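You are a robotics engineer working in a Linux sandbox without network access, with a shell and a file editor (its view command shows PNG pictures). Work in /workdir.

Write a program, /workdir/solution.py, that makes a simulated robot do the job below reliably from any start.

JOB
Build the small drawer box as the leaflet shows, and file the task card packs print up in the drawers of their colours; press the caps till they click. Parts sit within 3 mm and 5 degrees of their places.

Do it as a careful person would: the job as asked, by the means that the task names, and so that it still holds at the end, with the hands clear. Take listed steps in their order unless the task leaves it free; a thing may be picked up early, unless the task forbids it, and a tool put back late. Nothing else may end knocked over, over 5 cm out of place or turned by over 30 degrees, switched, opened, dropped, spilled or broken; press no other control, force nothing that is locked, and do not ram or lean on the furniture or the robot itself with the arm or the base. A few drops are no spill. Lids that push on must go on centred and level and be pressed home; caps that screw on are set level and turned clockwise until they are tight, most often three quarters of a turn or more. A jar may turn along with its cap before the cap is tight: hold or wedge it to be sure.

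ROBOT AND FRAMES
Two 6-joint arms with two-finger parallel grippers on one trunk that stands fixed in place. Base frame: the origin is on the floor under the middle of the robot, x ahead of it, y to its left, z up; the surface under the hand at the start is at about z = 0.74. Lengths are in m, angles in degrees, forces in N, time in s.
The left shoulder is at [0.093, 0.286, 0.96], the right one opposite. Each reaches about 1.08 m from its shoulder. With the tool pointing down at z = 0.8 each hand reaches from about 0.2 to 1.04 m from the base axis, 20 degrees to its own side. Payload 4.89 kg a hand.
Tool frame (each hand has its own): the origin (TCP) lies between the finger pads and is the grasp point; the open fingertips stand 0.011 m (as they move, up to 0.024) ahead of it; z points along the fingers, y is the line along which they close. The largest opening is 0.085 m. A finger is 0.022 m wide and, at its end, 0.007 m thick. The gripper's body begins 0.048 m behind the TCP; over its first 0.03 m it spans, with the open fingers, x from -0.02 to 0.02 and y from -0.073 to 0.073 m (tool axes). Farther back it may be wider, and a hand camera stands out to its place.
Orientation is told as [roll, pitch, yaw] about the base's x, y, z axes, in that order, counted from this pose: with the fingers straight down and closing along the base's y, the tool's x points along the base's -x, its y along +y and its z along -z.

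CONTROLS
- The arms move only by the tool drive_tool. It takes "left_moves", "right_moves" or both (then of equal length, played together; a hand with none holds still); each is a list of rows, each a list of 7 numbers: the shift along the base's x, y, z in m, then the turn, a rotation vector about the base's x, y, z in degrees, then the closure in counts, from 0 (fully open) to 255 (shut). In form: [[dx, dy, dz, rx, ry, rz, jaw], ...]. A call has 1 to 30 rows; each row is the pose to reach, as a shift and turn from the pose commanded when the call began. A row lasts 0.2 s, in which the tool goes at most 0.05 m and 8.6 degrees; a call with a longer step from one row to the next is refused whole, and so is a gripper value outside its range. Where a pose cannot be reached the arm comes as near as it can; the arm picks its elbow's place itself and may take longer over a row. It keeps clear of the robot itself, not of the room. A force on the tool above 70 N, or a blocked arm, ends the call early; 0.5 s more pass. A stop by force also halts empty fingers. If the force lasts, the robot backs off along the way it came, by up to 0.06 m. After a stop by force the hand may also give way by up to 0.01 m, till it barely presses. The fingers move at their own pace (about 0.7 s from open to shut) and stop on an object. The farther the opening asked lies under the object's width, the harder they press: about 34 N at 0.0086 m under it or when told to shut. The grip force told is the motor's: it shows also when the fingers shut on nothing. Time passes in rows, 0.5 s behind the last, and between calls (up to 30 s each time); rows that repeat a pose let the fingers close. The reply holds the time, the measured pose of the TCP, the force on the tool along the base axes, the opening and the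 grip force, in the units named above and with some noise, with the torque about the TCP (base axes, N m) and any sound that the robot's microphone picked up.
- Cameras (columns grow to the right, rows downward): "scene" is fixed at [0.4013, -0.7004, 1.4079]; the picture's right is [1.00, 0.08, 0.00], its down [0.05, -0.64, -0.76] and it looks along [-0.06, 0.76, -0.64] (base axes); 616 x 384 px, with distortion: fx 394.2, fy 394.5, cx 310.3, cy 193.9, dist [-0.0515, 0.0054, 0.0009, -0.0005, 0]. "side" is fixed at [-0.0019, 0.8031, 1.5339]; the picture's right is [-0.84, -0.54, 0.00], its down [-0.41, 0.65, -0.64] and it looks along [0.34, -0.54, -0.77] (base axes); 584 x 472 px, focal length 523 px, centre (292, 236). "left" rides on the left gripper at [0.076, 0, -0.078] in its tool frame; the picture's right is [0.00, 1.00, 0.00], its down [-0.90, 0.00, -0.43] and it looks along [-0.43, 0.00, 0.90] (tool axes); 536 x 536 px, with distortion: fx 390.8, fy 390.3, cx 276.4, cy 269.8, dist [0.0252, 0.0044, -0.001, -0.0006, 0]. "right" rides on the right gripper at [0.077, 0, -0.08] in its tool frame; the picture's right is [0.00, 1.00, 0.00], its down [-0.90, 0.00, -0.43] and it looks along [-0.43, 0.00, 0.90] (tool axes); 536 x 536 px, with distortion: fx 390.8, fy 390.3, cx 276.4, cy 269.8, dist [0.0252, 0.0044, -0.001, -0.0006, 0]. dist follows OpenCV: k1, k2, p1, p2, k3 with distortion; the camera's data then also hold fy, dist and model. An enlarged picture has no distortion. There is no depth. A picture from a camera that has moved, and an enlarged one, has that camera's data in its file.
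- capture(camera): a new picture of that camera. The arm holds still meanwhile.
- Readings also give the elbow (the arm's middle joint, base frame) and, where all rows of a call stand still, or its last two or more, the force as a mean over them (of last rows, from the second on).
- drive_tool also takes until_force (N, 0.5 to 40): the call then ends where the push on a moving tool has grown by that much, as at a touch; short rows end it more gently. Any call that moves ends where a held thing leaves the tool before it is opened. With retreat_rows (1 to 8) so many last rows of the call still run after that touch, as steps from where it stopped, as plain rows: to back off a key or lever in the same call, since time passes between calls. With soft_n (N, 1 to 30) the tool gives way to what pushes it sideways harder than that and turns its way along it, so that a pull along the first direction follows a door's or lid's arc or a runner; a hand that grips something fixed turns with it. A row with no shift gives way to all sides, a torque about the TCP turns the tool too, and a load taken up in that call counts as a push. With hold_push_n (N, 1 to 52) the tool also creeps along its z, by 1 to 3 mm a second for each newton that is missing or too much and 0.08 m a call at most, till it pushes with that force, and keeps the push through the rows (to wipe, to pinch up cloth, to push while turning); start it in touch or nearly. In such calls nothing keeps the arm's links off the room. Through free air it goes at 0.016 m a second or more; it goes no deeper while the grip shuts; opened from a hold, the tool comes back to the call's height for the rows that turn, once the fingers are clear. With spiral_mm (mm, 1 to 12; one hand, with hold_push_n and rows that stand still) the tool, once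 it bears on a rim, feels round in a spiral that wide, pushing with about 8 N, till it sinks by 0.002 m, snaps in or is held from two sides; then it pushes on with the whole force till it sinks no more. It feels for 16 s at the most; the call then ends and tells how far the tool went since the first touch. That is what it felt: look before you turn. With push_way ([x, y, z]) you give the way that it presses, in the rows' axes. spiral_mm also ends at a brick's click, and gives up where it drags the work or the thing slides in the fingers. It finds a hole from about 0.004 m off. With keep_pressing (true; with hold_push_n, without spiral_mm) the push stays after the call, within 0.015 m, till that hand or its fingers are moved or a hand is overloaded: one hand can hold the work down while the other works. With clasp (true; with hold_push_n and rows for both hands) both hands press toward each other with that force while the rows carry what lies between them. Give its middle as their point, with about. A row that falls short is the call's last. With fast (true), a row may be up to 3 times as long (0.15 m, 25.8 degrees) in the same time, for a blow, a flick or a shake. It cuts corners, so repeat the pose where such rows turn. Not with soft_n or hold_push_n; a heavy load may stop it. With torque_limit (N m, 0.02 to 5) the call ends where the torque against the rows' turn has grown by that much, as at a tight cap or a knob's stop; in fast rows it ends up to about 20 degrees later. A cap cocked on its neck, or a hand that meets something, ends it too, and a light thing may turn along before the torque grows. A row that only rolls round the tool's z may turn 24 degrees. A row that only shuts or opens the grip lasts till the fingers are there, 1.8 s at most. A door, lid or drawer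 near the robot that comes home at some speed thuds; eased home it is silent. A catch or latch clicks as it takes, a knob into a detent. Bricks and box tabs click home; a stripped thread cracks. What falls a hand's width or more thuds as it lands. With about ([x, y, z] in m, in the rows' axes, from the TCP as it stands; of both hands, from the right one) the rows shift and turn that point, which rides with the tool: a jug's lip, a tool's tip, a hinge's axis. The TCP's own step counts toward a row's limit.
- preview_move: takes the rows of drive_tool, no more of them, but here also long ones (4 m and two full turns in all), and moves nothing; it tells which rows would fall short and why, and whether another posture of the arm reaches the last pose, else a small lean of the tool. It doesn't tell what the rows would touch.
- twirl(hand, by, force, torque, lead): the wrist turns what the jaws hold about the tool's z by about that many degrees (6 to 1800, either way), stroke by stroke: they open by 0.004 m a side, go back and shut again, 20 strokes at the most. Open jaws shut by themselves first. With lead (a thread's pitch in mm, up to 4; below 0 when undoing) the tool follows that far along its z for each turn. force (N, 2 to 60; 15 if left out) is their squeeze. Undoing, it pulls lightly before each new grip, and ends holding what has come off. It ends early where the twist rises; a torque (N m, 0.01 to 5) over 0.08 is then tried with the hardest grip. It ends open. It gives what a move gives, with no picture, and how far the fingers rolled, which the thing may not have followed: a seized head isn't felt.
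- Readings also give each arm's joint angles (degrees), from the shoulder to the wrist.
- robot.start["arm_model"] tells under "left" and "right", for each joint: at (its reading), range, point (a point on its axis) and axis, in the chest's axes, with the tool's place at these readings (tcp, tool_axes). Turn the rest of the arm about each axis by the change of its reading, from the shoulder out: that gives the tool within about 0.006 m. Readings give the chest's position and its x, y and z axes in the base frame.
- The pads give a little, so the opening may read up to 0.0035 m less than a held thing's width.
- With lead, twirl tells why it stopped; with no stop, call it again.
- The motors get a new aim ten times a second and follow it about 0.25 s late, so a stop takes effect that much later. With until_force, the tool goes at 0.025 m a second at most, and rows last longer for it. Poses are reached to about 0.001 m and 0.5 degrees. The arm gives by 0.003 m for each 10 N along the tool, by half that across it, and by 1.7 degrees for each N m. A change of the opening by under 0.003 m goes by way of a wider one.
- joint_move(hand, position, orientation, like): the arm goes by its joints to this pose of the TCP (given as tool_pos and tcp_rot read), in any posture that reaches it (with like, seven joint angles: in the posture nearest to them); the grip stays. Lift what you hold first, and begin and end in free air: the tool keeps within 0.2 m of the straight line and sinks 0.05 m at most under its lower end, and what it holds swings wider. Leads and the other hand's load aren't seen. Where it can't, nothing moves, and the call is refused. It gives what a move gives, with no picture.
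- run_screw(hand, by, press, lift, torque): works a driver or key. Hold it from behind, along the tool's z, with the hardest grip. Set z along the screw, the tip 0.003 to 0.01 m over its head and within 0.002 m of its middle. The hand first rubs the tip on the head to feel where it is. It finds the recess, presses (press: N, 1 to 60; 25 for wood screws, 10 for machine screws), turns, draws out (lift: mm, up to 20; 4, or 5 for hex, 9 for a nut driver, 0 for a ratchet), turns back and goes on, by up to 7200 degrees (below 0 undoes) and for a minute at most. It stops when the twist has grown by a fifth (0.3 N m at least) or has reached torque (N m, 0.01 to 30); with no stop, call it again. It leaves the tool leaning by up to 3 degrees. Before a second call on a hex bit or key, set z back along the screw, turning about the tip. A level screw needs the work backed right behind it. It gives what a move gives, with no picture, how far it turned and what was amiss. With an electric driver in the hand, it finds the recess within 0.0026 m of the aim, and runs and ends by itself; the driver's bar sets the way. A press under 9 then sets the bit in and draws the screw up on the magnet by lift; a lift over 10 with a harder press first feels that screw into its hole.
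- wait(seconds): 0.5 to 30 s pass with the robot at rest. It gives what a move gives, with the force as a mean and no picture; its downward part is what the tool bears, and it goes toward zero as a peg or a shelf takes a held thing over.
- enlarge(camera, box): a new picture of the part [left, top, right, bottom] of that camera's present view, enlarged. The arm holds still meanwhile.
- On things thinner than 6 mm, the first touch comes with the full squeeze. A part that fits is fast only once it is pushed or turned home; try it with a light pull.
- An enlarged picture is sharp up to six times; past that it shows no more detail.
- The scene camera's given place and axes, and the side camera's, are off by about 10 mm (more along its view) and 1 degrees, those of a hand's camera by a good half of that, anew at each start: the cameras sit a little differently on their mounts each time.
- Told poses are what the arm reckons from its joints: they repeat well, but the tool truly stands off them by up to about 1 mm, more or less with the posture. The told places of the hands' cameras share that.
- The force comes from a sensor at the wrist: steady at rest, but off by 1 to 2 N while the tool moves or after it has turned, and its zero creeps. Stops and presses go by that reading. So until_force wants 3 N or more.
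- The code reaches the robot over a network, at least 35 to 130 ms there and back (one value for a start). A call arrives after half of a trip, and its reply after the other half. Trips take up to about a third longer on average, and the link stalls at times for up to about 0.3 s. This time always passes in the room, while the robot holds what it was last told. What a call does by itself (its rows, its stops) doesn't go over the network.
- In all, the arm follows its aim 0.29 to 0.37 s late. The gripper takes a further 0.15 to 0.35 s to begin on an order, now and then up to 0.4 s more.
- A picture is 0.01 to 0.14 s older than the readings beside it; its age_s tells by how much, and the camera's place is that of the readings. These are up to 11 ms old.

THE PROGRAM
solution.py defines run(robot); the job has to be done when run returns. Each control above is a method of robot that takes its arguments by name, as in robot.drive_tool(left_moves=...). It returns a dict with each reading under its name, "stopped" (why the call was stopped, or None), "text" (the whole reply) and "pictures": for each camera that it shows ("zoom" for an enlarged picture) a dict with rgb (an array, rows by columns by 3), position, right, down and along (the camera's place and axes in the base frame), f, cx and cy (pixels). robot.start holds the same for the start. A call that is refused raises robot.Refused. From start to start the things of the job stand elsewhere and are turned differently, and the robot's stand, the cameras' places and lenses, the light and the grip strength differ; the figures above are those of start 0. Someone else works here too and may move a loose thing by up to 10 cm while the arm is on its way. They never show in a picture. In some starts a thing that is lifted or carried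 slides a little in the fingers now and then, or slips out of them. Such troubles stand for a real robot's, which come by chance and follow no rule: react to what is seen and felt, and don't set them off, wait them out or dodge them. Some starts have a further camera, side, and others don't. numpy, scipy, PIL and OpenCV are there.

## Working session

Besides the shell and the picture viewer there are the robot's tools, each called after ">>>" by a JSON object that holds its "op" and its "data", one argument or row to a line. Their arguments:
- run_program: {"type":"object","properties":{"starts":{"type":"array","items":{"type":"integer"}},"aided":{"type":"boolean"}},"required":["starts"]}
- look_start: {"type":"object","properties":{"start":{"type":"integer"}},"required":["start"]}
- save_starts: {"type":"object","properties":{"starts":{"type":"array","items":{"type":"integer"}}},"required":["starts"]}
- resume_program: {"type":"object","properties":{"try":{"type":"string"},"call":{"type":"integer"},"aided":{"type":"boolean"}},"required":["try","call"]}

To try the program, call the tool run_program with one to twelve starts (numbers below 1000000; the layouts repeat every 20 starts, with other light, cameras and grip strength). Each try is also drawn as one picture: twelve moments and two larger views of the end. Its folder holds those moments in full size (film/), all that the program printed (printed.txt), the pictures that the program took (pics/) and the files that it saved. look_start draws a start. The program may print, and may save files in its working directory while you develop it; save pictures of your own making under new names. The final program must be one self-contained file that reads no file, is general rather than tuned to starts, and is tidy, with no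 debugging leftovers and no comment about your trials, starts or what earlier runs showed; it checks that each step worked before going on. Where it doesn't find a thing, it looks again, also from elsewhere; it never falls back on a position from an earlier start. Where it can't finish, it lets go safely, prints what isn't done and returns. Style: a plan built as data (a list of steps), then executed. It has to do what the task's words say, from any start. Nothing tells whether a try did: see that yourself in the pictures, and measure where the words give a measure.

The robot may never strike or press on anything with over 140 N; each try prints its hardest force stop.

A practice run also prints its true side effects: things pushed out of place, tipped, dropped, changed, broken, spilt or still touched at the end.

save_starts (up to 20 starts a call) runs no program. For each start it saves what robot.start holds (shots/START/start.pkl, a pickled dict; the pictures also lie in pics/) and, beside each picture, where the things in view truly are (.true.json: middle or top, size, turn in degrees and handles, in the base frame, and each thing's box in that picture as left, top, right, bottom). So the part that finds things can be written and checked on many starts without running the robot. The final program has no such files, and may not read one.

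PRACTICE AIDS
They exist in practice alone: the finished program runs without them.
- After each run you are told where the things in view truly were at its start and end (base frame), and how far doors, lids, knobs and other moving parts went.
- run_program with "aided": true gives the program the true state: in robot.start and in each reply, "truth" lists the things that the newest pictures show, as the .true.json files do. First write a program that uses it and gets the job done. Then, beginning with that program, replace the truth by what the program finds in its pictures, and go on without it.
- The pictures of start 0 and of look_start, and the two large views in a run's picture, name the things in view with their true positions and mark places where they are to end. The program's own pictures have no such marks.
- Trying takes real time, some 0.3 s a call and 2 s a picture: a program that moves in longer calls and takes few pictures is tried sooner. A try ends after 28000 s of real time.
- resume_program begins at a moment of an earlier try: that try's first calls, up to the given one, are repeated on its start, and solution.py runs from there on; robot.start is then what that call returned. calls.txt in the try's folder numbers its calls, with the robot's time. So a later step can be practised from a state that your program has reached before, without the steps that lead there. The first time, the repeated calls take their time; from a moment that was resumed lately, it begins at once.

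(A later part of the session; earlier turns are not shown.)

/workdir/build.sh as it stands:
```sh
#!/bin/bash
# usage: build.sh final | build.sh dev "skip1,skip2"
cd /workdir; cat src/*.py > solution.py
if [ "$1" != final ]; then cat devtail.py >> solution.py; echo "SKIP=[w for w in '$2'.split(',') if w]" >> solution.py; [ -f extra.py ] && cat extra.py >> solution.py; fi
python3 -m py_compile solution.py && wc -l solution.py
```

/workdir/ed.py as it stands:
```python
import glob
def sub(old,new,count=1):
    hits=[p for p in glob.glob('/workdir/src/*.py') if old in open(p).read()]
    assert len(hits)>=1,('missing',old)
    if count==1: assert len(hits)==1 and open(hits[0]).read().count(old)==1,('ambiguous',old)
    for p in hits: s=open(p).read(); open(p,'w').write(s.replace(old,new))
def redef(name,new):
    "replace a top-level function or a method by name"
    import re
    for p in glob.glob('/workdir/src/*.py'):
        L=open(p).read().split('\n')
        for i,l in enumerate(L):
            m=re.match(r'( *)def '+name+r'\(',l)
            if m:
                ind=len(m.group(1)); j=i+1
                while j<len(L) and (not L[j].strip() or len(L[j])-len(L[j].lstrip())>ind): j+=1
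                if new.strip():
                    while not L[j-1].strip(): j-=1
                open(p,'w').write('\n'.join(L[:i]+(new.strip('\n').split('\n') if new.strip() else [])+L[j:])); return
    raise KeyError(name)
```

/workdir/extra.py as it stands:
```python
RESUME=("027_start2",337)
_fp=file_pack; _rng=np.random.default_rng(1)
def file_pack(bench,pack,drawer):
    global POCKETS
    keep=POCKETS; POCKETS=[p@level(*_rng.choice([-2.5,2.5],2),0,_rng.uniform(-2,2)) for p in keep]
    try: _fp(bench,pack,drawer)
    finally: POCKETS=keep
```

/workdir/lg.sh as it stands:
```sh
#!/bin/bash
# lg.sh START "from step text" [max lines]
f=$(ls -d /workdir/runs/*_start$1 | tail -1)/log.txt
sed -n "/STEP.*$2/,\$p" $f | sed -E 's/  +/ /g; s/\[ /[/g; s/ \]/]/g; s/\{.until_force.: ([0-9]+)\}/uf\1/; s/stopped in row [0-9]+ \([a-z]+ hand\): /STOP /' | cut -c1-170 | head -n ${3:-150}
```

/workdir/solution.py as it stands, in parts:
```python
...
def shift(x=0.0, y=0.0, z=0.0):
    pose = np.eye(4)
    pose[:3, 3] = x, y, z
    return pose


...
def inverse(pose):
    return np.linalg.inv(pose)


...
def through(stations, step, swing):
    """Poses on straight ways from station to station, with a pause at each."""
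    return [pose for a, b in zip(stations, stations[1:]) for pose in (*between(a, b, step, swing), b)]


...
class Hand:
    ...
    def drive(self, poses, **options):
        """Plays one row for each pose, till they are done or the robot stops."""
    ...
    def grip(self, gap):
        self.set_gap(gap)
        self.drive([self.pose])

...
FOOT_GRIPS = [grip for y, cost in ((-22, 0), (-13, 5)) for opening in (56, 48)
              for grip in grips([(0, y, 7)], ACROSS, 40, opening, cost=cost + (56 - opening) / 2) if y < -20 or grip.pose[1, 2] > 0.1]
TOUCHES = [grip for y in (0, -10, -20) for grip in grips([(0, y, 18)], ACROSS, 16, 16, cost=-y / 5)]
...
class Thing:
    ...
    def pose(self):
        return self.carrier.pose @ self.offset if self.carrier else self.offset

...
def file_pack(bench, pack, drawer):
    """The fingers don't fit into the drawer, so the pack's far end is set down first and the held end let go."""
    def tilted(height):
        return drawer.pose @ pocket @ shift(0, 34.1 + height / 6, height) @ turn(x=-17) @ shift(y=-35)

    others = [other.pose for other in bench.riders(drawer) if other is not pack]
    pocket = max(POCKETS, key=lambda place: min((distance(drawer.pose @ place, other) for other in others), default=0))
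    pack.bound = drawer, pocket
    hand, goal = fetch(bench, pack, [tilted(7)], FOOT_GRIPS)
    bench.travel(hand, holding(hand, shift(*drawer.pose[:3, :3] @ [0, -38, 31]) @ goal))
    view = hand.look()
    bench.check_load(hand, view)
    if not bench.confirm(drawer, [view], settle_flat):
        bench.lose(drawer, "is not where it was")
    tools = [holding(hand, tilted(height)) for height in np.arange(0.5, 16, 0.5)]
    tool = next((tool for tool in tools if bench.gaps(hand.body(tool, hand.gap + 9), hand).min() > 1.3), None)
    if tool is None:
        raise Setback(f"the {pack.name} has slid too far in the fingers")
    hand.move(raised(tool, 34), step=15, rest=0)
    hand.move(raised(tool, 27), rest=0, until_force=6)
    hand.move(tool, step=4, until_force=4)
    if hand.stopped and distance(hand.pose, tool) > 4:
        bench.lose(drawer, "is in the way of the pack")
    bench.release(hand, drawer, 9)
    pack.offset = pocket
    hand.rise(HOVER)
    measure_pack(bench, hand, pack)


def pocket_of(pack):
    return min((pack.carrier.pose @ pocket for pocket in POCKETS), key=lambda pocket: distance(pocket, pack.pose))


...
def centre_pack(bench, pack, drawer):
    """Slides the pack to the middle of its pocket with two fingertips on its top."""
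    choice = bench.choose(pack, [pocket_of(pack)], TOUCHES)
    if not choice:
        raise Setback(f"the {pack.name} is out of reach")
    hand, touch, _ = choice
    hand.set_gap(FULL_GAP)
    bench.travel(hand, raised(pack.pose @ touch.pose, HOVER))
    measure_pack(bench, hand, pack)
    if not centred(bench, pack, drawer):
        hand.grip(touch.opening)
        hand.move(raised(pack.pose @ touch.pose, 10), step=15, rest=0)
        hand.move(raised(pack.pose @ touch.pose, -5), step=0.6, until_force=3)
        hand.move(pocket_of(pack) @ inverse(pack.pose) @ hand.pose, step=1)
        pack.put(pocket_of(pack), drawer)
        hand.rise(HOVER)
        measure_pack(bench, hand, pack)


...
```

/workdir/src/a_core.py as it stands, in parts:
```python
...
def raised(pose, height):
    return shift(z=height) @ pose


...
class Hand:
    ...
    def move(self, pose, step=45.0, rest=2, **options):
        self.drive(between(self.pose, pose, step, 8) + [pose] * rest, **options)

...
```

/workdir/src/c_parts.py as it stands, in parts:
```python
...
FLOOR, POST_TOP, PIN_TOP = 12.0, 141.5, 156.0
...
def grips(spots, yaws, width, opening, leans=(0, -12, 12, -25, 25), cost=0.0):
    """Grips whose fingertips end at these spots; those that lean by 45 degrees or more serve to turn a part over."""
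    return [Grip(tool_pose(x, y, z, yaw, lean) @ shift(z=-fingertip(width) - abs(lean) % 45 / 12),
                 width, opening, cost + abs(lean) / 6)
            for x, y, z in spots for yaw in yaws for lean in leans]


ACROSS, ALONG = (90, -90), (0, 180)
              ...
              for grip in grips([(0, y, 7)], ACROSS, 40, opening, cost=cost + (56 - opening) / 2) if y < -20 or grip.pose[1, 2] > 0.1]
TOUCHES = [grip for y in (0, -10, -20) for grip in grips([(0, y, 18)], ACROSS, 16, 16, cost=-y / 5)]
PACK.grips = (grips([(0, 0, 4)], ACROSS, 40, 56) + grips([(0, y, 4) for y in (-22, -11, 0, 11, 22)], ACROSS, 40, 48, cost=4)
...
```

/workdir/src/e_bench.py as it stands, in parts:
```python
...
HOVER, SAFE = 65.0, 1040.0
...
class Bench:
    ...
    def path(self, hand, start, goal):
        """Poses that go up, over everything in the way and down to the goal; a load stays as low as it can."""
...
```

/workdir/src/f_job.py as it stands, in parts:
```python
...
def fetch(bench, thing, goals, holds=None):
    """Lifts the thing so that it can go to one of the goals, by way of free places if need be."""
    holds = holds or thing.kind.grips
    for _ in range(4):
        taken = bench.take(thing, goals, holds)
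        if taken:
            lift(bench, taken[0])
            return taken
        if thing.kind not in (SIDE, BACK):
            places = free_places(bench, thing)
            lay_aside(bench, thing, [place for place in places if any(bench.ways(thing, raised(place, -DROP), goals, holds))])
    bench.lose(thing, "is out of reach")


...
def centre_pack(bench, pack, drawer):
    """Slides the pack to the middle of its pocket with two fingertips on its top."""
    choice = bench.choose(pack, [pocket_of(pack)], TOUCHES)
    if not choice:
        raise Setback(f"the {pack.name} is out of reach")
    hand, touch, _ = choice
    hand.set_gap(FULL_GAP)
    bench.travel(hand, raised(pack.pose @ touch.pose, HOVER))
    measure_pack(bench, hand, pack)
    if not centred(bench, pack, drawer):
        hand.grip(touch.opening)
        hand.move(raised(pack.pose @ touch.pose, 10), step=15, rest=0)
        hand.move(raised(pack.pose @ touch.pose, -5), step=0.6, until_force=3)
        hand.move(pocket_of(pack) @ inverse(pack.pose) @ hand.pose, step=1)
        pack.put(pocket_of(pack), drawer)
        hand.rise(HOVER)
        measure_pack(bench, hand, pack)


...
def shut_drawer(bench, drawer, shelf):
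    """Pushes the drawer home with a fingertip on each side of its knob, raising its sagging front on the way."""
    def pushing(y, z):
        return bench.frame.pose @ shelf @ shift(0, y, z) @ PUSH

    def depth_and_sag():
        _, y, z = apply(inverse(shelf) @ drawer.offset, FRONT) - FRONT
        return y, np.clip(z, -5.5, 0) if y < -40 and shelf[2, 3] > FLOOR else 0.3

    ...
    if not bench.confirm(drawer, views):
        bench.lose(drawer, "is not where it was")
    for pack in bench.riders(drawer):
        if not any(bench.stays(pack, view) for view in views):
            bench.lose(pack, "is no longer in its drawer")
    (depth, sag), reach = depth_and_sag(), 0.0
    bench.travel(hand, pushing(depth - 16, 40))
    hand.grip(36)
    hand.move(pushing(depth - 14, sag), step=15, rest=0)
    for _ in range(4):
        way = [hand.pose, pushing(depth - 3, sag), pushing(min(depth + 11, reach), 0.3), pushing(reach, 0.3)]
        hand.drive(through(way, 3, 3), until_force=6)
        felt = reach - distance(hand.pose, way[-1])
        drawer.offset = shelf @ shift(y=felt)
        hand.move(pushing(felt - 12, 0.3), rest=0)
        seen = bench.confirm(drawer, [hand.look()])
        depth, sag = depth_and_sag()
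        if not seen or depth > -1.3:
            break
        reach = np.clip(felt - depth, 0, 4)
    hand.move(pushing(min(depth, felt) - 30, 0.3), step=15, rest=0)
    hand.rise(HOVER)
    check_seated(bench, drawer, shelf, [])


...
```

>>> {"op": "resume_program", "data": {
  "try": "027_start2",
  "call": 337,
  "aided": true
}}

```text
start 2: the program ran to its end; ended at 1343 s after 449 calls; force stops 0; side effects: none; picture: runs/028_start2/film.png
truly, at the start (base frame, m): drawer box frame middle [0.472, 0.088, 0.818], turned -77.0 degrees; side panel middle [0.485, -0.074, 0.81], turned -90.0 degrees; side panel middle [0.485, -0.154, 0.81], turned -90.0 degrees; back panel middle [0.485, -0.112, 0.81], turned -90.0 degrees; green card drawer middle [0.416, 0.28, 0.76], turned -90.0 degrees; green task card pack middle [0.266, 0.073, 0.749], turned 122.0 degrees; green task card pack middle [0.524, -0.25, 0.755], turned 38.0 degrees; yellow card drawer middle [0.455, 0.476, 0.76], turned 94.0 degrees; yellow task card pack middle [0.302, -0.012, 0.749], turned 77.0 degrees; yellow task card pack middle [0.232, -0.434, 0.749], turned 150.0 degrees; pink card drawer middle [0.663, 0.432, 0.754], turned 174.0 degrees; pink task card pack middle [0.211, -0.274, 0.753], turned 11.0 degrees; pink task card pack middle [0.271, -0.075, 0.755], turned -87.0 degrees; blue card drawer middle [0.271, 0.237, 0.76], turned -19.0 degrees; blue task card pack middle [0.266, -0.193, 0.755], turned 83.0 degrees; blue task card pack middle [0.423, -0.239, 0.755], turned -79.0 degrees
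truly, at the end (base frame, m): drawer box frame middle [0.489, 0.099, 0.818], turned -90.0 degrees; side panel middle [0.489, 0.045, 0.816], turned 90.0 degrees; side panel middle [0.49, 0.154, 0.816], turned -90.0 degrees; back panel middle [0.537, 0.1, 0.816], turned 0.0 degrees; green card drawer middle [0.481, 0.099, 0.766], turned -90.0 degrees; green task card pack middle [0.489, 0.124, 0.765], turned -89.0 degrees; green task card pack middle [0.489, 0.072, 0.765], turned -91.0 degrees; yellow card drawer middle [0.48, 0.1, 0.799], turned -90.0 degrees; yellow task card pack middle [0.483, 0.077, 0.798], turned -91.0 degrees; yellow task card pack middle [0.487, 0.122, 0.798], turned -88.0 degrees; pink card drawer middle [0.48, 0.1, 0.832], turned -90.0 degrees; pink task card pack middle [0.483, 0.122, 0.831], turned -90.0 degrees; pink task card pack middle [0.484, 0.072, 0.831], turned -90.0 degrees; blue card drawer middle [0.48, 0.099, 0.865], turned -90.0 degrees; blue task card pack middle [0.489, 0.127, 0.864], turned -90.0 degrees; blue task card pack middle [0.49, 0.076, 0.864], turned -91.0 degrees
k 1: the yellow pack is out of reach.
While trying to centre yellow pack 1: the yellow pack is out of reach.
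While trying to centre yellow pack 1: the yellow pack is out of reach.
While trying to centre yellow pack 1: the yellow pack is out of reach.
While trying to centre yellow pack 2: the yellow pack is out of reach.
While trying to centre yellow pack 2: the yellow pack is out of reach.
While trying to centre yellow pack 2: the yellow pack is out of reach.
While trying to centre yellow pack 2: the yellow pack is out of reach.
While trying to centre yellow pack 2: the yellow pack is out of reach.
While trying to centre yellow pack 2: the yellow pack is out of reach.
While trying to centre pink pack 1: the pink pack is out of reach.
While trying to centre pink pack 1: the pink pack is out of reach.
While trying to centre pink pack 1: the pink pack is out of reach.
While trying to centre pink pack 1: the pink pack is out of reach.
While trying to centre pink pack 1: the pink pack is out of reach.
While trying to centre pink pack 1: the pink pack is out of reach.
While trying to centre pink pack 2: the pink pack is out of reach.
While trying to centre pink pack 2: the pink pack is out of reach.
While trying to centre pink pack 2: the pink pack is out of reach.
While trying to centre pink pack 2: the pink pack is out of reach.
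While trying to centre pink pack 2: the pink pack is out of reach.
While trying to centre pink pack 2: the pink pack is out of reach.
While trying to shut the pink drawer: the pink drawer does not sit in its place.
While trying to centre blue pack 1: the blue pack is out of reach.
While trying to centre blue pack 1: the blue pack is out of reach.
While trying to centre blue pack 1: the blue pack is out of reach.
While trying to centre blue pack 1: the blue pack is out of reach.
While trying to centre blue pack 1: the blue pack is out of reach.
While trying to centre blue pack 1: the blue pack is out of reach.
While trying to centre blue pack 2: the blue pack is out of reach.
While trying to centre blue pack 2: the blue pack is out of reach.
While trying to centre blue pack 2: the blue pack is out of reach.
While trying to centre blue pack 2: the blue pack is out of reach.
While trying to centre blue pack 2: the blue pack is out of reach.
While trying to centre blue pack 2: the blue pack is out of reach.
Not done: centre yellow pack 1; centre yellow pack 2; centre pink pack 1; centre pink pack 2; centre blue pack 1; centre blue pack 2.
```

```bash
cd /workdir && ./lg.sh 2 "shut the yellow" 22; ./lg.sh 2 "shut the pink" 62;  ./lg.sh 2 "shut the blue" 22; grep SEAT runs/028_start2/log.txt
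```

```text
STEP shut the yellow drawer t=277 cpu=13 call=116
 #118 route r [295.1 -809.7 1079.8] F[-0.6 0.9 1.1] g85.1 
 #119 route r [289.9 -849.7 1080.2] F[-0.3 0.7 0.8] g85.1 
 #121 route l [609.4 168.8 1039.5] F[-0.6 1.6 2.4] g85.1 
 #124 route l [463.5 84.7 1056.9] F[-0.2 1.5 1.6] g85.1 
 fit49 sweep frame x1 s=0.92 n=1276 d=[0.6 -1.2 -0.5 -0.2 -0.1 0.1] at [488.3 99.1 739.5]
 fit50 shut_drawer drawer v[22, 21] s=0.86 n=604 d=[-0.7 0.4 -0.3 -1.1 0.1 -0.3] at [431.9 99.4 783.2]
 fit51 stays pack v[21] s=0.91 n=179 d=[-0.2 0.8 0.9 0.2 -0.7 0.2] at [429.4 76.6 788.3]
 fit52 stays pack v[21] s=0.98 n=197 d=[0.3 -0.3 -0.3 -0. -1.1 0.2] at [432.3 121.6 787.4]
 #127 route l [373.8 96. 1056.3] F[0.3 0.7 -0.3] g85.1 
 #128 route l [351.3 99.2 855.2] F[0.3 0.6 -0.4] g85.1 
 #129 shut_drawer l [351.2 99.2 855.3] F[0.2 0.7 -0.2] g36.1 
 #130 shut_drawer l [353.2 99. 810.2] F[0.8 0.7 0.1] g36.1 
 #131 shut_drawer l [370.4 98.8 813.4] F[-0.4 -0.2 -1.4] g36.1 uf6 STOP the force on the tool changed by as much as was asked; the 
 #132 shut_drawer l [357.9 99.5 814.8] F[-0.4 0.7 -0.7] g36.1 
 fit53 shut_drawer drawer v[23] s=0.83 n=258 d=[0.2 2.7 -1.1 3.1 -0.5 -0.1] at [437. 98.9 783.9]
 #134 shut_drawer l [377.4 99.2 813.6] F[-0.8 -0.5 -0.1] g36.1 uf6 STOP the force on the tool changed by as much as was asked; the 
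 #135 shut_drawer l [365.2 98.8 815.3] F[0.2 -0.2 0.2] g36.1 
 fit54 shut_drawer drawer v[24] s=0.83 n=235 d=[0.4 3.4 -0.6 2.7 -0.4 0.1] at [444.8 98.8 784.4]
 #137 shut_drawer l [424.6 99.7 815.6] F[-1.3 -0.4 -0.1] g36.1 uf6 
 #138 shut_drawer l [412.2 98.7 815.6] F[-0.4 0.2 0.2] g36.1 
 fit55 shut_drawer drawer v[25] s=0.87 n=219 d=[-0.2 1.1 0.5 1.1 -0.6 -0.] at [489.1 99.4 785.5]
STEP shut the pink drawer t=647 cpu=29 call=285
 #287 route r [289.5 -849.8 1080.7] F[0. 0.2 0.9] g85.1 
 #288 route r [290.5 -850.4 1079.4] F[-0.4 0.6 1.1] g85.1 
 #290 route l [608.3 167.7 1039.7] F[0.3 -0.2 -0.1] g85.1 
 #293 route l [558.6 -20.5 1040.1] F[0.9 1.3 -1.7] g85.1 
 fit107 sweep frame x1 s=0.89 n=1469 d=[-0.2 -0.2 0.4 -0.1 -0.1 0.2] at [488.8 99.1 740.4]
 fit108 shut_drawer drawer v[50, 49] s=0.91 n=599 d=[0.2 0.4 0.9 -0.7 -0. -0.3] at [431.7 100.1 817.3]
 fit109 stays pack v[49] s=0.86 n=204 d=[0.1 -0.1 0.1 0. -0.6 0.] at [428.6 71.8 821.6]
 fit110 stays pack v[49] s=0.95 n=188 d=[0.5 -0.5 -0.4 -0.1 -1. 0.1] at [428.1 122. 821.]
 #296 route l [350.5 99.7 888.3] F[1.3 -0.6 -3.5] g85.1 
 #297 shut_drawer l [350.5 99.7 888.4] F[1.4 -0.5 -3.3] g36.1 
 #298 shut_drawer l [352.6 99.3 844.1] F[1.3 -0.6 -3.8] g36.1 
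 #299 shut_drawer l [368.5 99.8 845.5] F[-0.2 0.1 -0.4] g36.1 uf6 STOP the force on the tool changed by as much as was asked; the c 
 #300 shut_drawer l [356.3 99.7 848.5] F[0. -0.1 -0.5] g36.1 
 fit111 shut_drawer drawer v[51] s=0.74 n=228 d=[-0.3 7. -0.8 3.3 -0.1 0.] at [439.4 99.7 817.2]
 #302 shut_drawer l [374.2 98.8 845.4] F[0.1 0.1 0.] g36.1 uf6 STOP the force on the tool changed by as much as was asked; the 
 #303 shut_drawer l [362.2 99.7 848.3] F[-0.1 0.3 0.] g36.1 
 fit112 shut_drawer drawer v[52] s=0.71 n=221 d=[-0.5 6.6 -0.5 2.7 -0.1 0.1] at [444.7 99.8 817.5]
 #305 shut_drawer l [343.8 99.9 848.7] F[0. 0.2 0.5] g36.1 
 #306 rise l [343.8 100.1 913.] F[-0.1 0.6 -0.9] g36.1 
 #307 rise l [343.9 100. 913.1] F[0.2 0.7 -0.6] g84.7 
 #309 route l [314.6 32. 1040.4] F[0. 1.1 0.2] g84.7 
 #312 route l [561.9 100.1 1040.1] F[-1. 1.6 3.1] g84.7 
 #315 route l [429.7 231.8 1039.6] F[-1.9 0.7 4.3] g84.7 
 fit113 check_seated frame v[55, 53, 54] s=0.94 n=1170 d=[-0.2 -0.1 0.6 -0.1 0.1 -0.1] at [488.9 99.5 740.6]
 fit114 <lambda> drawer v[53, 55, 54] s=0.47 n=343 d=[-0.8 -2.1 -2.2 -0. 0.5 -0.4] at [486.9 100.1 816.4]
 fit115 <lambda> drawer v[54, 55, 53] s=0.96 n=1051 d=[-0.4 3.8 -0.3 3.1 -0. -0.1] at [442. 99.9 818.4]
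 fit116 check_seated drawer v[54, 55, 53] s=0.96 n=1051 d=[-0.4 3.8 -0.3 3.1 -0. -0.1] at [442. 99.9 818.4]
 FAIL shut the pink drawer : Setback('the pink drawer does not sit in its place') ['shut_drawer:1808', 'check_seated:1562']
STEP shut the pink drawer t=714 cpu=35 call=316
 #318 route l [557.4 218.7 1039.5] F[-1.5 2. 3.1] g84.7 
 #321 route l [558.1 -20.1 1040.5] F[-0.4 2. 2.1] g84.7 
 fit117 sweep frame x1 s=0.89 n=1515 d=[-0.4 0. -0.2 -0. -0. -0.] at [488.9 99.9 740.4]
 fit118 shut_drawer drawer v[56, 57] s=0.92 n=577 d=[-0.1 -0.1 0.2 -0.5 0. 0.1] at [441.9 100.4 817.9]
 fit119 stays pack v[56] s=0.87 n=196 d=[0.1 -0.5 -0. 0.3 -0.5 -0.4] at [438.5 72.1 822.2]
 fit120 stays pack v[56] s=0.88 n=161 d=[0.3 -0.1 0.4 0.5 -0.4 -0.1] at [438.6 122.5 822.6]
 #324 route l [360.8 100.3 888.3] F[-0.6 0.2 0.2] g84.7 
 #325 shut_drawer l [360.8 100.3 888.3] F[-0.5 0. -0.2] g35.6 
 #326 shut_drawer l [363.9 99.9 846.] F[0. 0. 0.4] g35.6 
 #327 shut_drawer l [424.5 100.5 848.9] F[-0.8 -0.2 0.] g36.1 uf6 
 #328 shut_drawer l [412.5 100. 848.] F[0.1 0.1 -0.1] g35.6 
 fit121 shut_drawer drawer v[58] s=0.89 n=249 d=[0.6 0.6 -1.7 0.7 -1.7 -0.1] at [488.8 99.3 816.3]
 #330 shut_drawer l [394.3 100.3 847.9] F[0.6 0.4 0.3] g35.6 
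 #331 rise l [393.9 100.7 913.2] F[-0.4 0.3 -0.2] g35.6 
 #332 rise l [394. 100.7 913.4] F[0. 0.3 -0.4] g85.1 
 #334 route l [459.8 87.5 1039.5] F[-0.8 -0.5 0.3] g85.1 
 #337 route l [364.6 32.9 1040.6] F[0.3 1. 0.3] g85.1 
 #340 route l [547.3 -15.5 1039.2] F[-0.4 1.4 1.7] g85.1 
 fit122 check_seated frame v[59, 61, 60] s=0.93 n=1842 d=[0.3 0.3 0.3 -0. 0.1 0.] at [489.4 99.6 740.3]
 fit123 <lambda> drawer v[59, 61, 60] s=0.91 n=864 d=[-0.3 -0.4 0. 0.3 -0.1 0.1] at [489. 99.8 818.3]
 fit124 <lambda> drawer v[59, 61, 60] s=0.91 n=864 d=[-0.8 -0.1 1.7 -0.5 1.6 0.1] at [489. 99.8 818.3]
 fit125 check_seated drawer v[59, 61, 60] s=0.91 n=864 d=[-0.8 -0.1 1.7 -0.5 1.6 0.1] at [489. 99.8 818.3]
 SEAT shut the pink drawer [-0.3 -0.4 78. 0.3 -0.1 0.]
STEP start the blue drawer on its runners t=764 cpu=39 call=341
 #344 route l [557.6 -19.8 1040.5] F[-0.7 0.6 1.6] g85.1 
 #347 route l [501.9 120.5 1040.4] F[-0.6 -0.7 -0.3] g85.1 
 fit126 sweep frame x1 s=0.96 n=1463 d=[-0.2 -0.1 -0.1 -0.1 -0. -0.] at [489.3 99.7 740.2]
 #351 route l [281.3 198.4 843.3] F[-0.2 1. 1.9] g85.1 
 fit127 close_look drawer v[64] s=0.93 n=422 d=[0.4 -0.5 0.3 0.4 0.7 -0.1] at [273.8 245. 746.]
 #353 approach l [281.3 198.4 843.3] F[0.2 0.5 1.6] g21.6 
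 #354 approach l [282.5 198.1 809.4] F[0. 0.4 2.4] g21.6 
 #355 approach l [281.2 197.3 777.8] F[-1. -0.3 0.2] g21.6 uf8 
STEP shut the blue drawer t=894 cpu=49 call=418
 #420 route r [289.8 -850.1 1079.2] F[-1. 0.7 1.4] g85.1 
 #421 route r [290.1 -850.2 1080.1] F[-0.6 0.5 0.9] g85.1 
 #423 route l [462.4 84.2 1056.4] F[0. 0.3 2.1] g85.1 
 #426 route l [608.9 169.5 1039.8] F[0.1 1.6 3.1] g85.1 
 fit163 sweep frame x1 s=0.89 n=1301 d=[0.9 -0.7 -0.5 -0.1 -0.1 0.] at [488.5 99.1 739.5]
 fit164 shut_drawer drawer v[78, 79] s=0.91 n=700 d=[-0.8 0.2 -0.3 -0.9 -0.1 -0.2] at [486.7 98.7 850.6]
 fit165 stays pack v[78] s=0.98 n=207 d=[-0.2 0.1 -0.1 0.6 1.3 0.1] at [488.1 75.6 854.9]
 fit166 stays pack v[78] s=0.74 n=170 d=[0. -0.2 0.5 0.5 0.8 -0.] at [487.9 126.7 855.4]
 #429 route l [452.1 115. 1039.6] F[1.1 0.3 -0.4] g85.1 
 #430 route l [406.3 99.2 921.5] F[0.7 -0.2 -0.7] g85.1 
 #431 shut_drawer l [406.3 99.1 921.5] F[0.8 -0.5 -0.9] g36.3 
 #432 shut_drawer l [409.1 99.1 881.9] F[1. -0.6 -1.] g36.3 
 #433 shut_drawer l [424.6 99.5 881.2] F[-1.1 -0.3 0.] g36.3 uf6 
 #434 shut_drawer l [412.7 99.4 881.1] F[0. 0.2 0.4] g36.3 
 fit167 shut_drawer drawer v[80] s=0.97 n=338 d=[0.3 0.6 0.2 0.7 0. -0.1] at [489. 98.9 851.2]
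 #436 shut_drawer l [394. 99.9 881.1] F[-0.2 0.1 0.3] g36.3 
 #437 rise l [393.9 99.7 946.3] F[-0.2 -0.1 -0.2] g36.3 
 #438 rise l [394. 99.7 946.4] F[-0.3 -0.1 -0.2] g85.1 
 #440 route l [419.5 63.8 1039.7] F[0.3 0. 0.1] g85.1 
 #443 route l [485.5 106.4 1040.3] F[-1.1 -1. 0.1] g85.1 
 #446 route l [539.9 -4.5 1039.9] F[-0.7 1.2 2.] g85.1 
  SEAT file yellow pack 1 [23.  -3.   4.3  0.  -0.  -0.1]
  SEAT file yellow pack 2 [-22.5   1.    4.4  -0.    0.    1.2]
  SEAT shut the yellow drawer [-0.7 -0.6 45.2  0.1 -0.1  0.1]
  SEAT start the pink drawer on its runners [ -0.5 -57.5  76.2   4.1  -0.2  -0. ]
  SEAT file pink pack 1 [28.2 -2.6  4.4 -0.  -0.   2.1]
  SEAT file pink pack 2 [-22.3  -3.    4.4  -0.    0.   -1. ]
  SEAT shut the pink drawer [-0.3 -0.4 78.   0.3 -0.1  0. ]
  SEAT start the blue drawer on its runners [  0.6  -4.7 111.   -0.1   0.1  -0.1]
  SEAT file blue pack 1 [23.4  1.6  4.4 -0.   0.  -0.6]
  SEAT file blue pack 2 [-28.1   1.    4.4  -0.    0.   -0.2]
  SEAT shut the blue drawer [  0.4  -0.3 111.2   0.2  -0.1   0. ]
```

```bash
cd /workdir && cat > /tmp/e.py <<'EOF'
import sys; sys.path.insert(0,'/workdir')
from ed import *
sub("grips([(0, y, 18)], ACROSS, 16, 16","grips([(0, y, 28)], ACROSS, 16, 16")
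sub("hand.move(raised(pack.pose @ touch.pose, 10), step=15, rest=0)","hand.move(pack.pose @ touch.pose, step=15, rest=0)")
sub("raised(pack.pose @ touch.pose, -5)","raised(hand.pose, -15)")
sub("raised(pack.pose @ touch.pose, HOVER)","raised(pack.pose @ touch.pose, HOVER)")
sub('''    hand.move(pushing(depth - 14, sag), step=15, rest=0)
    for _ in range(4):
        way = [hand.pose, pushing(depth - 3, sag), pushing(min(depth + 11, reach), 0.3), pushing(reach, 0.3)]
''','''    for _ in range(4):
        way = [pushing(depth - 12, 2 * sag), pushing(min(depth + 12, reach), 0), pushing(reach, 0)]
        hand.move(way[0], step=15, rest=0, until_force=10)
''')
sub("if y < -40 and shelf[2, 3] > FLOOR else 0.3","if y < -40 and shelf[2, 3] > FLOOR else 0")
sub("pushing(felt - 12, 0.3)","pushing(felt - 12, 0)")
sub("felt) - 30, 0.3)","felt) - 30, 0)")
sub("    def pushing(y, z):","    def pushing(y, z=0.0):")
for a in ("-90","0","felt - 12","min(depth, felt) - 30","reach","min(depth + 12, reach)"):
    sub(f"pushing({a}, 0)",f"pushing({a})")
sub("        reach = np.clip(felt - depth, 0, 4)","        reach = reach if felt < reach - 2 else min(reach - depth, 4)")
EOF
python3 /tmp/e.py; ./build.sh dev "plate,cap"
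```

```text
2013 solution.py
```

>>> {"op": "resume_program", "data": {
  "try": "027_start2",
  "call": 337,
  "aided": true
}}

```text
start 2: the program ran to its end; ended at 2002 s after 853 calls; force stops 0; side effects: none; picture: runs/029_start2/film.png
truly, at the start (base frame, m): drawer box frame middle [0.472, 0.088, 0.818], turned -77.0 degrees; side panel middle [0.485, -0.074, 0.81], turned -90.0 degrees; side panel middle [0.485, -0.154, 0.81], turned -90.0 degrees; back panel middle [0.485, -0.112, 0.81], turned -90.0 degrees; green card drawer middle [0.416, 0.28, 0.76], turned -90.0 degrees; green task card pack middle [0.266, 0.073, 0.749], turned 122.0 degrees; green task card pack middle [0.524, -0.25, 0.755], turned 38.0 degrees; yellow card drawer middle [0.455, 0.476, 0.76], turned 94.0 degrees; yellow task card pack middle [0.302, -0.012, 0.749], turned 77.0 degrees; yellow task card pack middle [0.232, -0.434, 0.749], turned 150.0 degrees; pink card drawer middle [0.663, 0.432, 0.754], turned 174.0 degrees; pink task card pack middle [0.211, -0.274, 0.753], turned 11.0 degrees; pink task card pack middle [0.271, -0.075, 0.755], turned -87.0 degrees; blue card drawer middle [0.271, 0.237, 0.76], turned -19.0 degrees; blue task card pack middle [0.266, -0.193, 0.755], turned 83.0 degrees; blue task card pack middle [0.423, -0.239, 0.755], turned -79.0 degrees
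truly, at the end (base frame, m): drawer box frame middle [0.489, 0.099, 0.818], turned -90.0 degrees; side panel middle [0.49, 0.045, 0.816], turned 90.0 degrees; side panel middle [0.489, 0.153, 0.816], turned -90.0 degrees; back panel middle [0.537, 0.099, 0.816], turned 0.0 degrees; green card drawer middle [0.481, 0.098, 0.766], turned -90.0 degrees; yellow card drawer middle [0.48, 0.099, 0.799], turned -90.0 degrees; yellow task card pack middle [0.486, 0.077, 0.798], turned -91.0 degrees; yellow task card pack middle [0.486, 0.127, 0.798], turned -87.0 degrees; pink card drawer middle [0.48, 0.099, 0.832], turned -90.0 degrees; pink task card pack middle [0.484, 0.121, 0.831], turned -90.0 degrees; pink task card pack middle [0.483, 0.072, 0.831], turned -91.0 degrees; blue card drawer middle [0.48, 0.1, 0.865], turned -90.0 degrees; blue task card pack middle [0.489, 0.128, 0.864], turned -91.0 degrees; blue task card pack middle [0.49, 0.077, 0.864], turned -91.0 degrees; box top middle [0.421, -0.383, 0.758], turned 1.0 degrees; corner cap middle [0.551, 0.538, 0.747], turned -179.0 degrees
While trying to start the pink drawer on its runners: the pink drawer is not where it was seen.
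While trying to file pink pack 1: the pink drawer is in the way of the pack.
Not done: centre yellow pack 1; centre yellow pack 2; centre pink pack 1; centre pink pack 2; centre blue pack 1; centre blue pack 2.
```

```bash
cd /workdir && ./lg.sh 2 "centre yellow pack 1" 30; grep -E "shut_drawer.*until_force': 6" runs/029_start2/log.txt | cut -c1-130; ./lg.sh 2 "file pink pack 1" 30
```

```text
STEP centre yellow pack 1 t=63 cpu=3 call=27
 #29 route r [289.9 -851.1 1079.5] F[0. 0.5 1.] g85.1 
 #30 route r [289.5 -849.1 1080.5] F[0.1 0.6 1.1] g85.1 
 #33 route l [408. 75.6 903.5] F[-0.3 0.9 2.1] g85.1 
 fit13 shown drawer v[4] s=0.87 n=368 d=[-0.2 -0.3 -0.5 -0.3 -0. -0.2] at [431.5 99.3 783.2]
 fit14 settle_flat pack v[4] s=0.99 n=165 d=[0. 0. -0.1 -0. -0. 0.] at [431.9 76.9 787.5]
 #35 centre_pack l [408. 75.6 903.6] F[-0.4 0.7 1.7] g16.5 
 #36 centre_pack l [407.9 76.3 837.9] F[-0.2 0.7 2.3] g16.5 
 #37 centre_pack l [408.2 75.9 827.9] F[0.9 -0.3 0.] g16.5 uf3 STOP the force on the tool changed by as much as was asked; the 
 #38 centre_pack l [407.9 73.8 828.] F[0. 0.1 -0.5] g16.5 
 #39 rise l [407.6 74.1 893.] F[0.3 0.5 -0.7] g16.5 
 #40 rise l [407.7 74. 893.1] F[-0.1 0.4 -0.5] g85.1 
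 fit15 shown drawer v[5] s=0.82 n=374 d=[0.2 0.2 0.1 0.1 -0. 0.1] at [431.6 99.2 783.3]
 fit16 settle_flat pack v[5] s=0.96 n=158 d=[-3.1 0.4 -0.1 -0. -0. 0.8] at [432. 76.7 787.7]
 SEAT centre yellow pack 1 [22.4 0.4 4.4 -0. -0. 0.8]
STEP centre yellow pack 1 t=92 cpu=4 call=41
 #44 route l [407.8 75.5 902.5] F[0.6 0. 0.] g85.1 
 fit17 shown drawer v[6] s=0.88 n=372 d=[-0.1 0.1 -0.2 -0. 0.1 -0.] at [431.7 99.3 783.1]
 fit18 settle_flat pack v[6] s=0.98 n=163 d=[-0. 0.1 -0.1 -0. 0. 0.] at [432.2 76.8 787.5]
 #46 centre_pack l [407.8 75.5 902.6] F[0.2 0.1 -0.3] g16.5 
 #47 centre_pack l [407.7 76.9 838.4] F[0.1 0.1 -0.5] g16.5 
 #48 centre_pack l [407.9 76.7 827.9] F[0.4 0.3 0.3] g16.5 uf3 STOP the force on the tool changed by as much as was asked; the 
 #49 centre_pack l [407.4 74. 828.] F[0.3 0.5 0.] g16.5 
 #50 rise l [407.2 74.2 892.9] F[0.3 0.3 0.] g16.5 
 #51 rise l [407.3 74.1 893.] F[-0.1 0.5 -0.1] g85.1 
 fit19 shown drawer v[7] s=0.85 n=387 d=[0.1 0. 0.1 -0. -0. 0.] at [431.8 99.1 783.3]
 fit20 settle_flat pack v[7] s=0.96 n=159 d=[-3.1 0.4 -0.1 -0. -0. 0.7] at [432.1 76.7 787.7]
 SEAT centre yellow pack 1 [22.4 0.4 4.4 -0. -0. 0.7]
STEP centre yellow pack 1 t=114 cpu=5 call=52
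 #55 route l [408.1 75.8 903.4] F[0.9 -0.2 -0.2] g85.1 
    #219 shut_drawer l [374.9  98.9 813.7] F[ 0.6  0.4 -0.1] g35.6 {'until_force': 6} stopped in row 10 (left hand): the force on 
    #223 shut_drawer l [423.9  99.2 815.3] F[-0.3  0.   0. ] g35.6 {'until_force': 6}   
    #592 shut_drawer l [372.1  99.5 846. ] F[ 0.3  0.  -0.3] g35.2 {'until_force': 6} stopped in row 9 (left hand): the force on t
    #596 shut_drawer l [424.6 100.1 848.6] F[-1.5 -0.1  0.3] g35.6 {'until_force': 6}   
    #837 shut_drawer l [424.6  99.1 881.3] F[-0.2 -0.3 -0.3] g36.1 {'until_force': 6}   
STEP file pink pack 1 t=552 cpu=51 call=299
 #301 route l [289.5 850.6 1079.6] F[-0.1 1.5 3.] g84.7 
 #304 route r [243.2 -77. 920.] F[0.6 -0.1 0.1] g85.1 
 #305 route r [244.4 -76.7 840.3] F[0.2 -0.1 0.1] g85.1 
 fit0 close_look id pack s=1.00 n=0 d=[1.2 1.3 0.9 0.5 -1.8 0.3] at [271.6 -75.4 745.5] tilt 0
 #307 approach r [244.3 -76.7 840.3] F[0.3 -0.3 -0.3] g56.1 
 #308 approach r [244.2 -77.2 798.9] F[0.7 -0.1 -0.2] g56.1 
 #309 approach r [244.8 -77.2 775.9] F[-0.2 -0.5 0.2] g56.1 uf8 
 fit140 stays pack v[60] s=0.93 n=174 d=[-0. -0.1 -0.4 -0. -0. -0.] at [271.5 -75.3 745.6]
 #311 take r [244.8 -77.2 775.9] F[-0.2 -0.3 0.1] g40.0 
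 #312 lift r [244.9 -76.7 806.1] F[-0.3 -0.8 -0.8] g40.0 
 #314 route r [373.9 72.1 901.7] F[0.1 0.3 -0.2] g40.0 
 fit141 measure pack v[61] s=0.98 n=142 d=[0. -0.6 0.2 -0.2 -0.3 -0.] at [393. 71.3 866.8]
 fit142 measure pack v[61] s=0.98 n=142 d=[0. -1.2 3.1 -0.2 -0.3 0.] at [393. 71.3 866.8]
 fit143 measure pack v[61] s=0.97 n=141 d=[0. -1.8 6. -0.1 -0.3 -0.] at [393.1 71.3 866.7]
 fit144 measure pack v[61] s=0.97 n=140 d=[0. -2.4 8.9 -0.1 -0.3 0.] at [393.1 71.3 866.7]
 fit145 measure pack v[61] s=0.97 n=141 d=[0. -3. 11.8 -0.1 -0.3 0.] at [393.2 71.3 866.6]
 fit146 measure pack v[61] s=0.53 n=87 d=[-1.9 2.4 1.4 0.2 0.6 1.5] at [396.3 73.1 852.3]
 fit147 measure pack v[61] s=0.57 n=93 d=[-2.1 2.8 3.6 0.6 0.7 1.5] at [397.2 73.3 851.4]
 fit148 settle_flat drawer v[61] s=0.87 n=188 d=[0.4 -0.6 0.1 0. -0. 0.6] at [430.5 98.8 816.3]
 #316 file_pack r [414.2 71.3 900.5] F[-0.3 0.1 -0.4] g40.0 
 #317 file_pack r [413.4 70.4 894.4] F[0.1 0. -0.2] g40.0 uf6 
 #318 file_pack r [413.9 70.3 893.6] F[-0.1 -0.2 -0.8] g40.0 uf4 STOP the force on the tool changed by as much as was asked; the 
 FAIL file pink pack 1 : Setback('the pink drawer is in the way of the pack') ['file_pack:2012', 'file_pack:1735', 'lose:1335']
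STEP free the hands t=583 cpu=52 call=318
 #320 route r [244.5 -76.8 825.9] F[0.4 0.2 -1.2] g40.0 
 #321 put_back r [245. -76.7 776.] F[0.4 -0.2 0.7] g40.0 uf8 STOP the force on the tool changed by as much as was asked; the 
 #322 release r [245. -76.8 776.] F[-0.4 -0.2 0.1] g53.9 
 #323 rise r [244.5 -77.1 840.7] F[0.1 -0.1 -0.1] g53.9 
 #324 rise r [244.5 -77. 840.8] F[0.3 -0.2 0.] g85.1 
```

```bash
cd /workdir && cat > /tmp/e.py <<'EOF'
import sys; sys.path.insert(0,'/workdir')
from ed import *
sub('''        hand.move(pocket_of(pack) @ inverse(pack.pose) @ hand.pose, step=1)
''','''        pressed = raised(hand.pose, -1.5)
        hand.drive(through([hand.pose, pressed, pocket_of(pack) @ inverse(pack.pose) @ pressed], 1, 1))
''')
sub(" if y < -20 or grip.pose[1, 2] > 0.1]","]")
sub('''    hand.move(raised(tool, 34), step=15, rest=0)
    hand.move(raised(tool, 27), rest=0, until_force=6)
''','''    past_runner = shift(*drawer.pose[:3, :3] @ -pocket[:3, 3] / 10) @ tool
    hand.move(raised(past_runner, 34), step=15, rest=0)
    hand.move(raised(past_runner, 27), rest=0, until_force=6)
''')
EOF
python3 /tmp/e.py; ./build.sh dev "plate,cap,blue"; echo "TRIES=3" >> solution.py
```

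```text
2015 solution.py
```

>>> {"op": "resume_program", "data": {
  "try": "027_start2",
  "call": 337,
  "aided": true
}}

```text
start 2: the program ran to its end; ended at 1298 s after 416 calls; force stops 0; side effects: none; picture: runs/030_start2/film.png
truly, at the start (base frame, m): drawer box frame middle [0.472, 0.088, 0.818], turned -77.0 degrees; side panel middle [0.485, -0.074, 0.81], turned -90.0 degrees; side panel middle [0.485, -0.154, 0.81], turned -90.0 degrees; back panel middle [0.485, -0.112, 0.81], turned -90.0 degrees; green card drawer middle [0.416, 0.28, 0.76], turned -90.0 degrees; green task card pack middle [0.266, 0.073, 0.749], turned 122.0 degrees; green task card pack middle [0.524, -0.25, 0.755], turned 38.0 degrees; yellow card drawer middle [0.455, 0.476, 0.76], turned 94.0 degrees; yellow task card pack middle [0.302, -0.012, 0.749], turned 77.0 degrees; yellow task card pack middle [0.232, -0.434, 0.749], turned 150.0 degrees; pink card drawer middle [0.663, 0.432, 0.754], turned 174.0 degrees; pink task card pack middle [0.211, -0.274, 0.753], turned 11.0 degrees; pink task card pack middle [0.271, -0.075, 0.755], turned -87.0 degrees; blue card drawer middle [0.271, 0.237, 0.76], turned -19.0 degrees; blue task card pack middle [0.266, -0.193, 0.755], turned 83.0 degrees; blue task card pack middle [0.423, -0.239, 0.755], turned -79.0 degrees
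truly, at the end (base frame, m): drawer box frame middle [0.489, 0.099, 0.818], turned -90.0 degrees; side panel middle [0.489, 0.045, 0.816], turned 90.0 degrees; side panel middle [0.49, 0.154, 0.816], turned -90.0 degrees; back panel middle [0.537, 0.1, 0.816], turned 0.0 degrees; green card drawer middle [0.481, 0.099, 0.766], turned -90.0 degrees; yellow card drawer middle [0.479, 0.1, 0.799], turned -90.0 degrees; yellow task card pack middle [0.485, 0.075, 0.798], turned -92.0 degrees; yellow task card pack middle [0.485, 0.124, 0.798], turned -88.0 degrees; pink card drawer middle [0.48, 0.1, 0.832], turned -90.0 degrees; pink task card pack middle [0.485, 0.126, 0.831], turned -88.0 degrees; pink task card pack middle [0.486, 0.074, 0.831], turned -92.0 degrees; blue card drawer middle [0.271, 0.237, 0.76], turned -19.0 degrees; blue task card pack middle [0.266, -0.193, 0.755], turned 83.0 degrees; blue task card pack middle [0.423, -0.239, 0.755], turned -80.0 degrees; box top middle [0.421, -0.383, 0.758], turned 1.0 degrees; corner cap middle [0.551, 0.538, 0.747], turned -179.0 degrees
While trying to file yellow pack 1: the yellow drawer is in the way of the pack.
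While trying to file pink pack 1: the pink pack is not where it was seen.
While trying to shut the pink drawer: the pink drawer does not sit in its place.
The box is built and the packs are filed.
```

```bash
cd /workdir && ./lg.sh 2 "centre yellow pack 1" 16; grep -E "SEAT|shut_drawer.*until_force': 6" runs/030_start2/log.txt | cut -c1-130
```

```text
STEP centre yellow pack 1 t=179 cpu=7 call=75
 #77 route r [320.9 -610.1 1079.4] F[0.3 1.7 3.4] g85.1 
 #78 route r [289.8 -850.2 1080.3] F[-0.3 2.7 4.9] g85.1 
 #81 route l [414.6 75.9 904.6] F[-0.1 0.9 2.2] g85.1 
 fit27 shown drawer v[13] s=0.91 n=413 d=[-0.6 0.2 -0.3 0.8 0.4 -0.3] at [431.4 99.5 783.3]
 fit28 settle_flat pack v[13] s=0.99 n=156 d=[-0.1 0.2 -0.1 -0. 0. 0.1] at [428.6 76.3 787.4]
 #83 centre_pack l [414.6 75.9 904.6] F[-0.4 1. 1.9] g16.1 
 #84 centre_pack l [414.6 75.8 839.1] F[0.4 1.2 1.4] g16.1 
 #85 centre_pack l [414.6 75.9 828.5] F[0.2 -0.4 0.9] g16.1 uf3 STOP the force on the tool changed by as much as was asked; the 
 #86 centre_pack l [417. 74. 828.6] F[-2.6 0.8 3.4] g16.1 
 #87 rise l [417. 74.2 892.3] F[-0.5 -0.2 -0.9] g16.1 
 #88 rise l [417.1 74.2 892.4] F[-0.3 -0.3 -1.2] g85.1 
 fit29 shown drawer v[14] s=0.88 n=401 d=[0.4 0.3 0.1 0. 0. 0.2] at [431.7 99. 783.4]
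 fit30 settle_flat pack v[14] s=0.98 n=161 d=[-0.9 -0.7 -0.1 -0. 0. -0.5] at [431. 74.5 787.7]
 SEAT centre yellow pack 1 [24.6 -0.7 4.4 -0. 0. -0.5]
STEP file yellow pack 2 t=203 cpu=8 call=89
  SEAT file yellow pack 1 [23.2 -2.9  4.3  0.  -0.  -0.3]
  SEAT centre yellow pack 1 [24.6 -0.7  4.4 -0.   0.  -0.5]
  SEAT file yellow pack 2 [-22.7   0.8   4.4  -0.   -0.    0.2]
  SEAT centre yellow pack 2 [-24.9  -0.3   4.4  -0.    0.    0.1]
    #157 shut_drawer l [372.7  99.1 812.7] F[ 0.   0.2 -0.8] g35.2 {'until_force': 6} stopped in row 9 (left hand): the force on t
    #161 shut_drawer l [424.2  99.  815.8] F[-0.3 -0.1 -0.8] g35.6 {'until_force': 6}   
  SEAT shut the yellow drawer [-0.5 -1.  45.2  0.3  0.1 -0.3]
  SEAT start the pink drawer on its runners [  0.5 -57.7  76.5   4.2  -0.3   0.3]
  SEAT file pink pack 1 [27.4 -3.8  4.4 -0.  -0.  -0.2]
  SEAT centre pink pack 1 [26.1 -0.6  4.4 -0.  -0.  -0.2]
  SEAT file pink pack 2 [-28.3  -2.9   4.4  -0.    0.    1.4]
  SEAT centre pink pack 2 [-26.3  -0.4   4.4  -0.    0.    0.8]
    #370 shut_drawer l [368.9  99.7 845.5] F[-0.7  0.3  0. ] g35.6 {'until_force': 6} stopped in row 8 (left hand): the force on t
    #395 shut_drawer l [373.4 100.3 845.7] F[ 0.3 -0.4  0.6] g35.6 {'until_force': 6} stopped in row 8 (left hand): the force on t
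    #399 shut_drawer l [424.8 100.1 847.8] F[-1.4 -0.4  0.3] g35.6 {'until_force': 6}   
  SEAT shut the pink drawer [-0.2 -0.1 78.1  0.1 -0.3  0. ]
```

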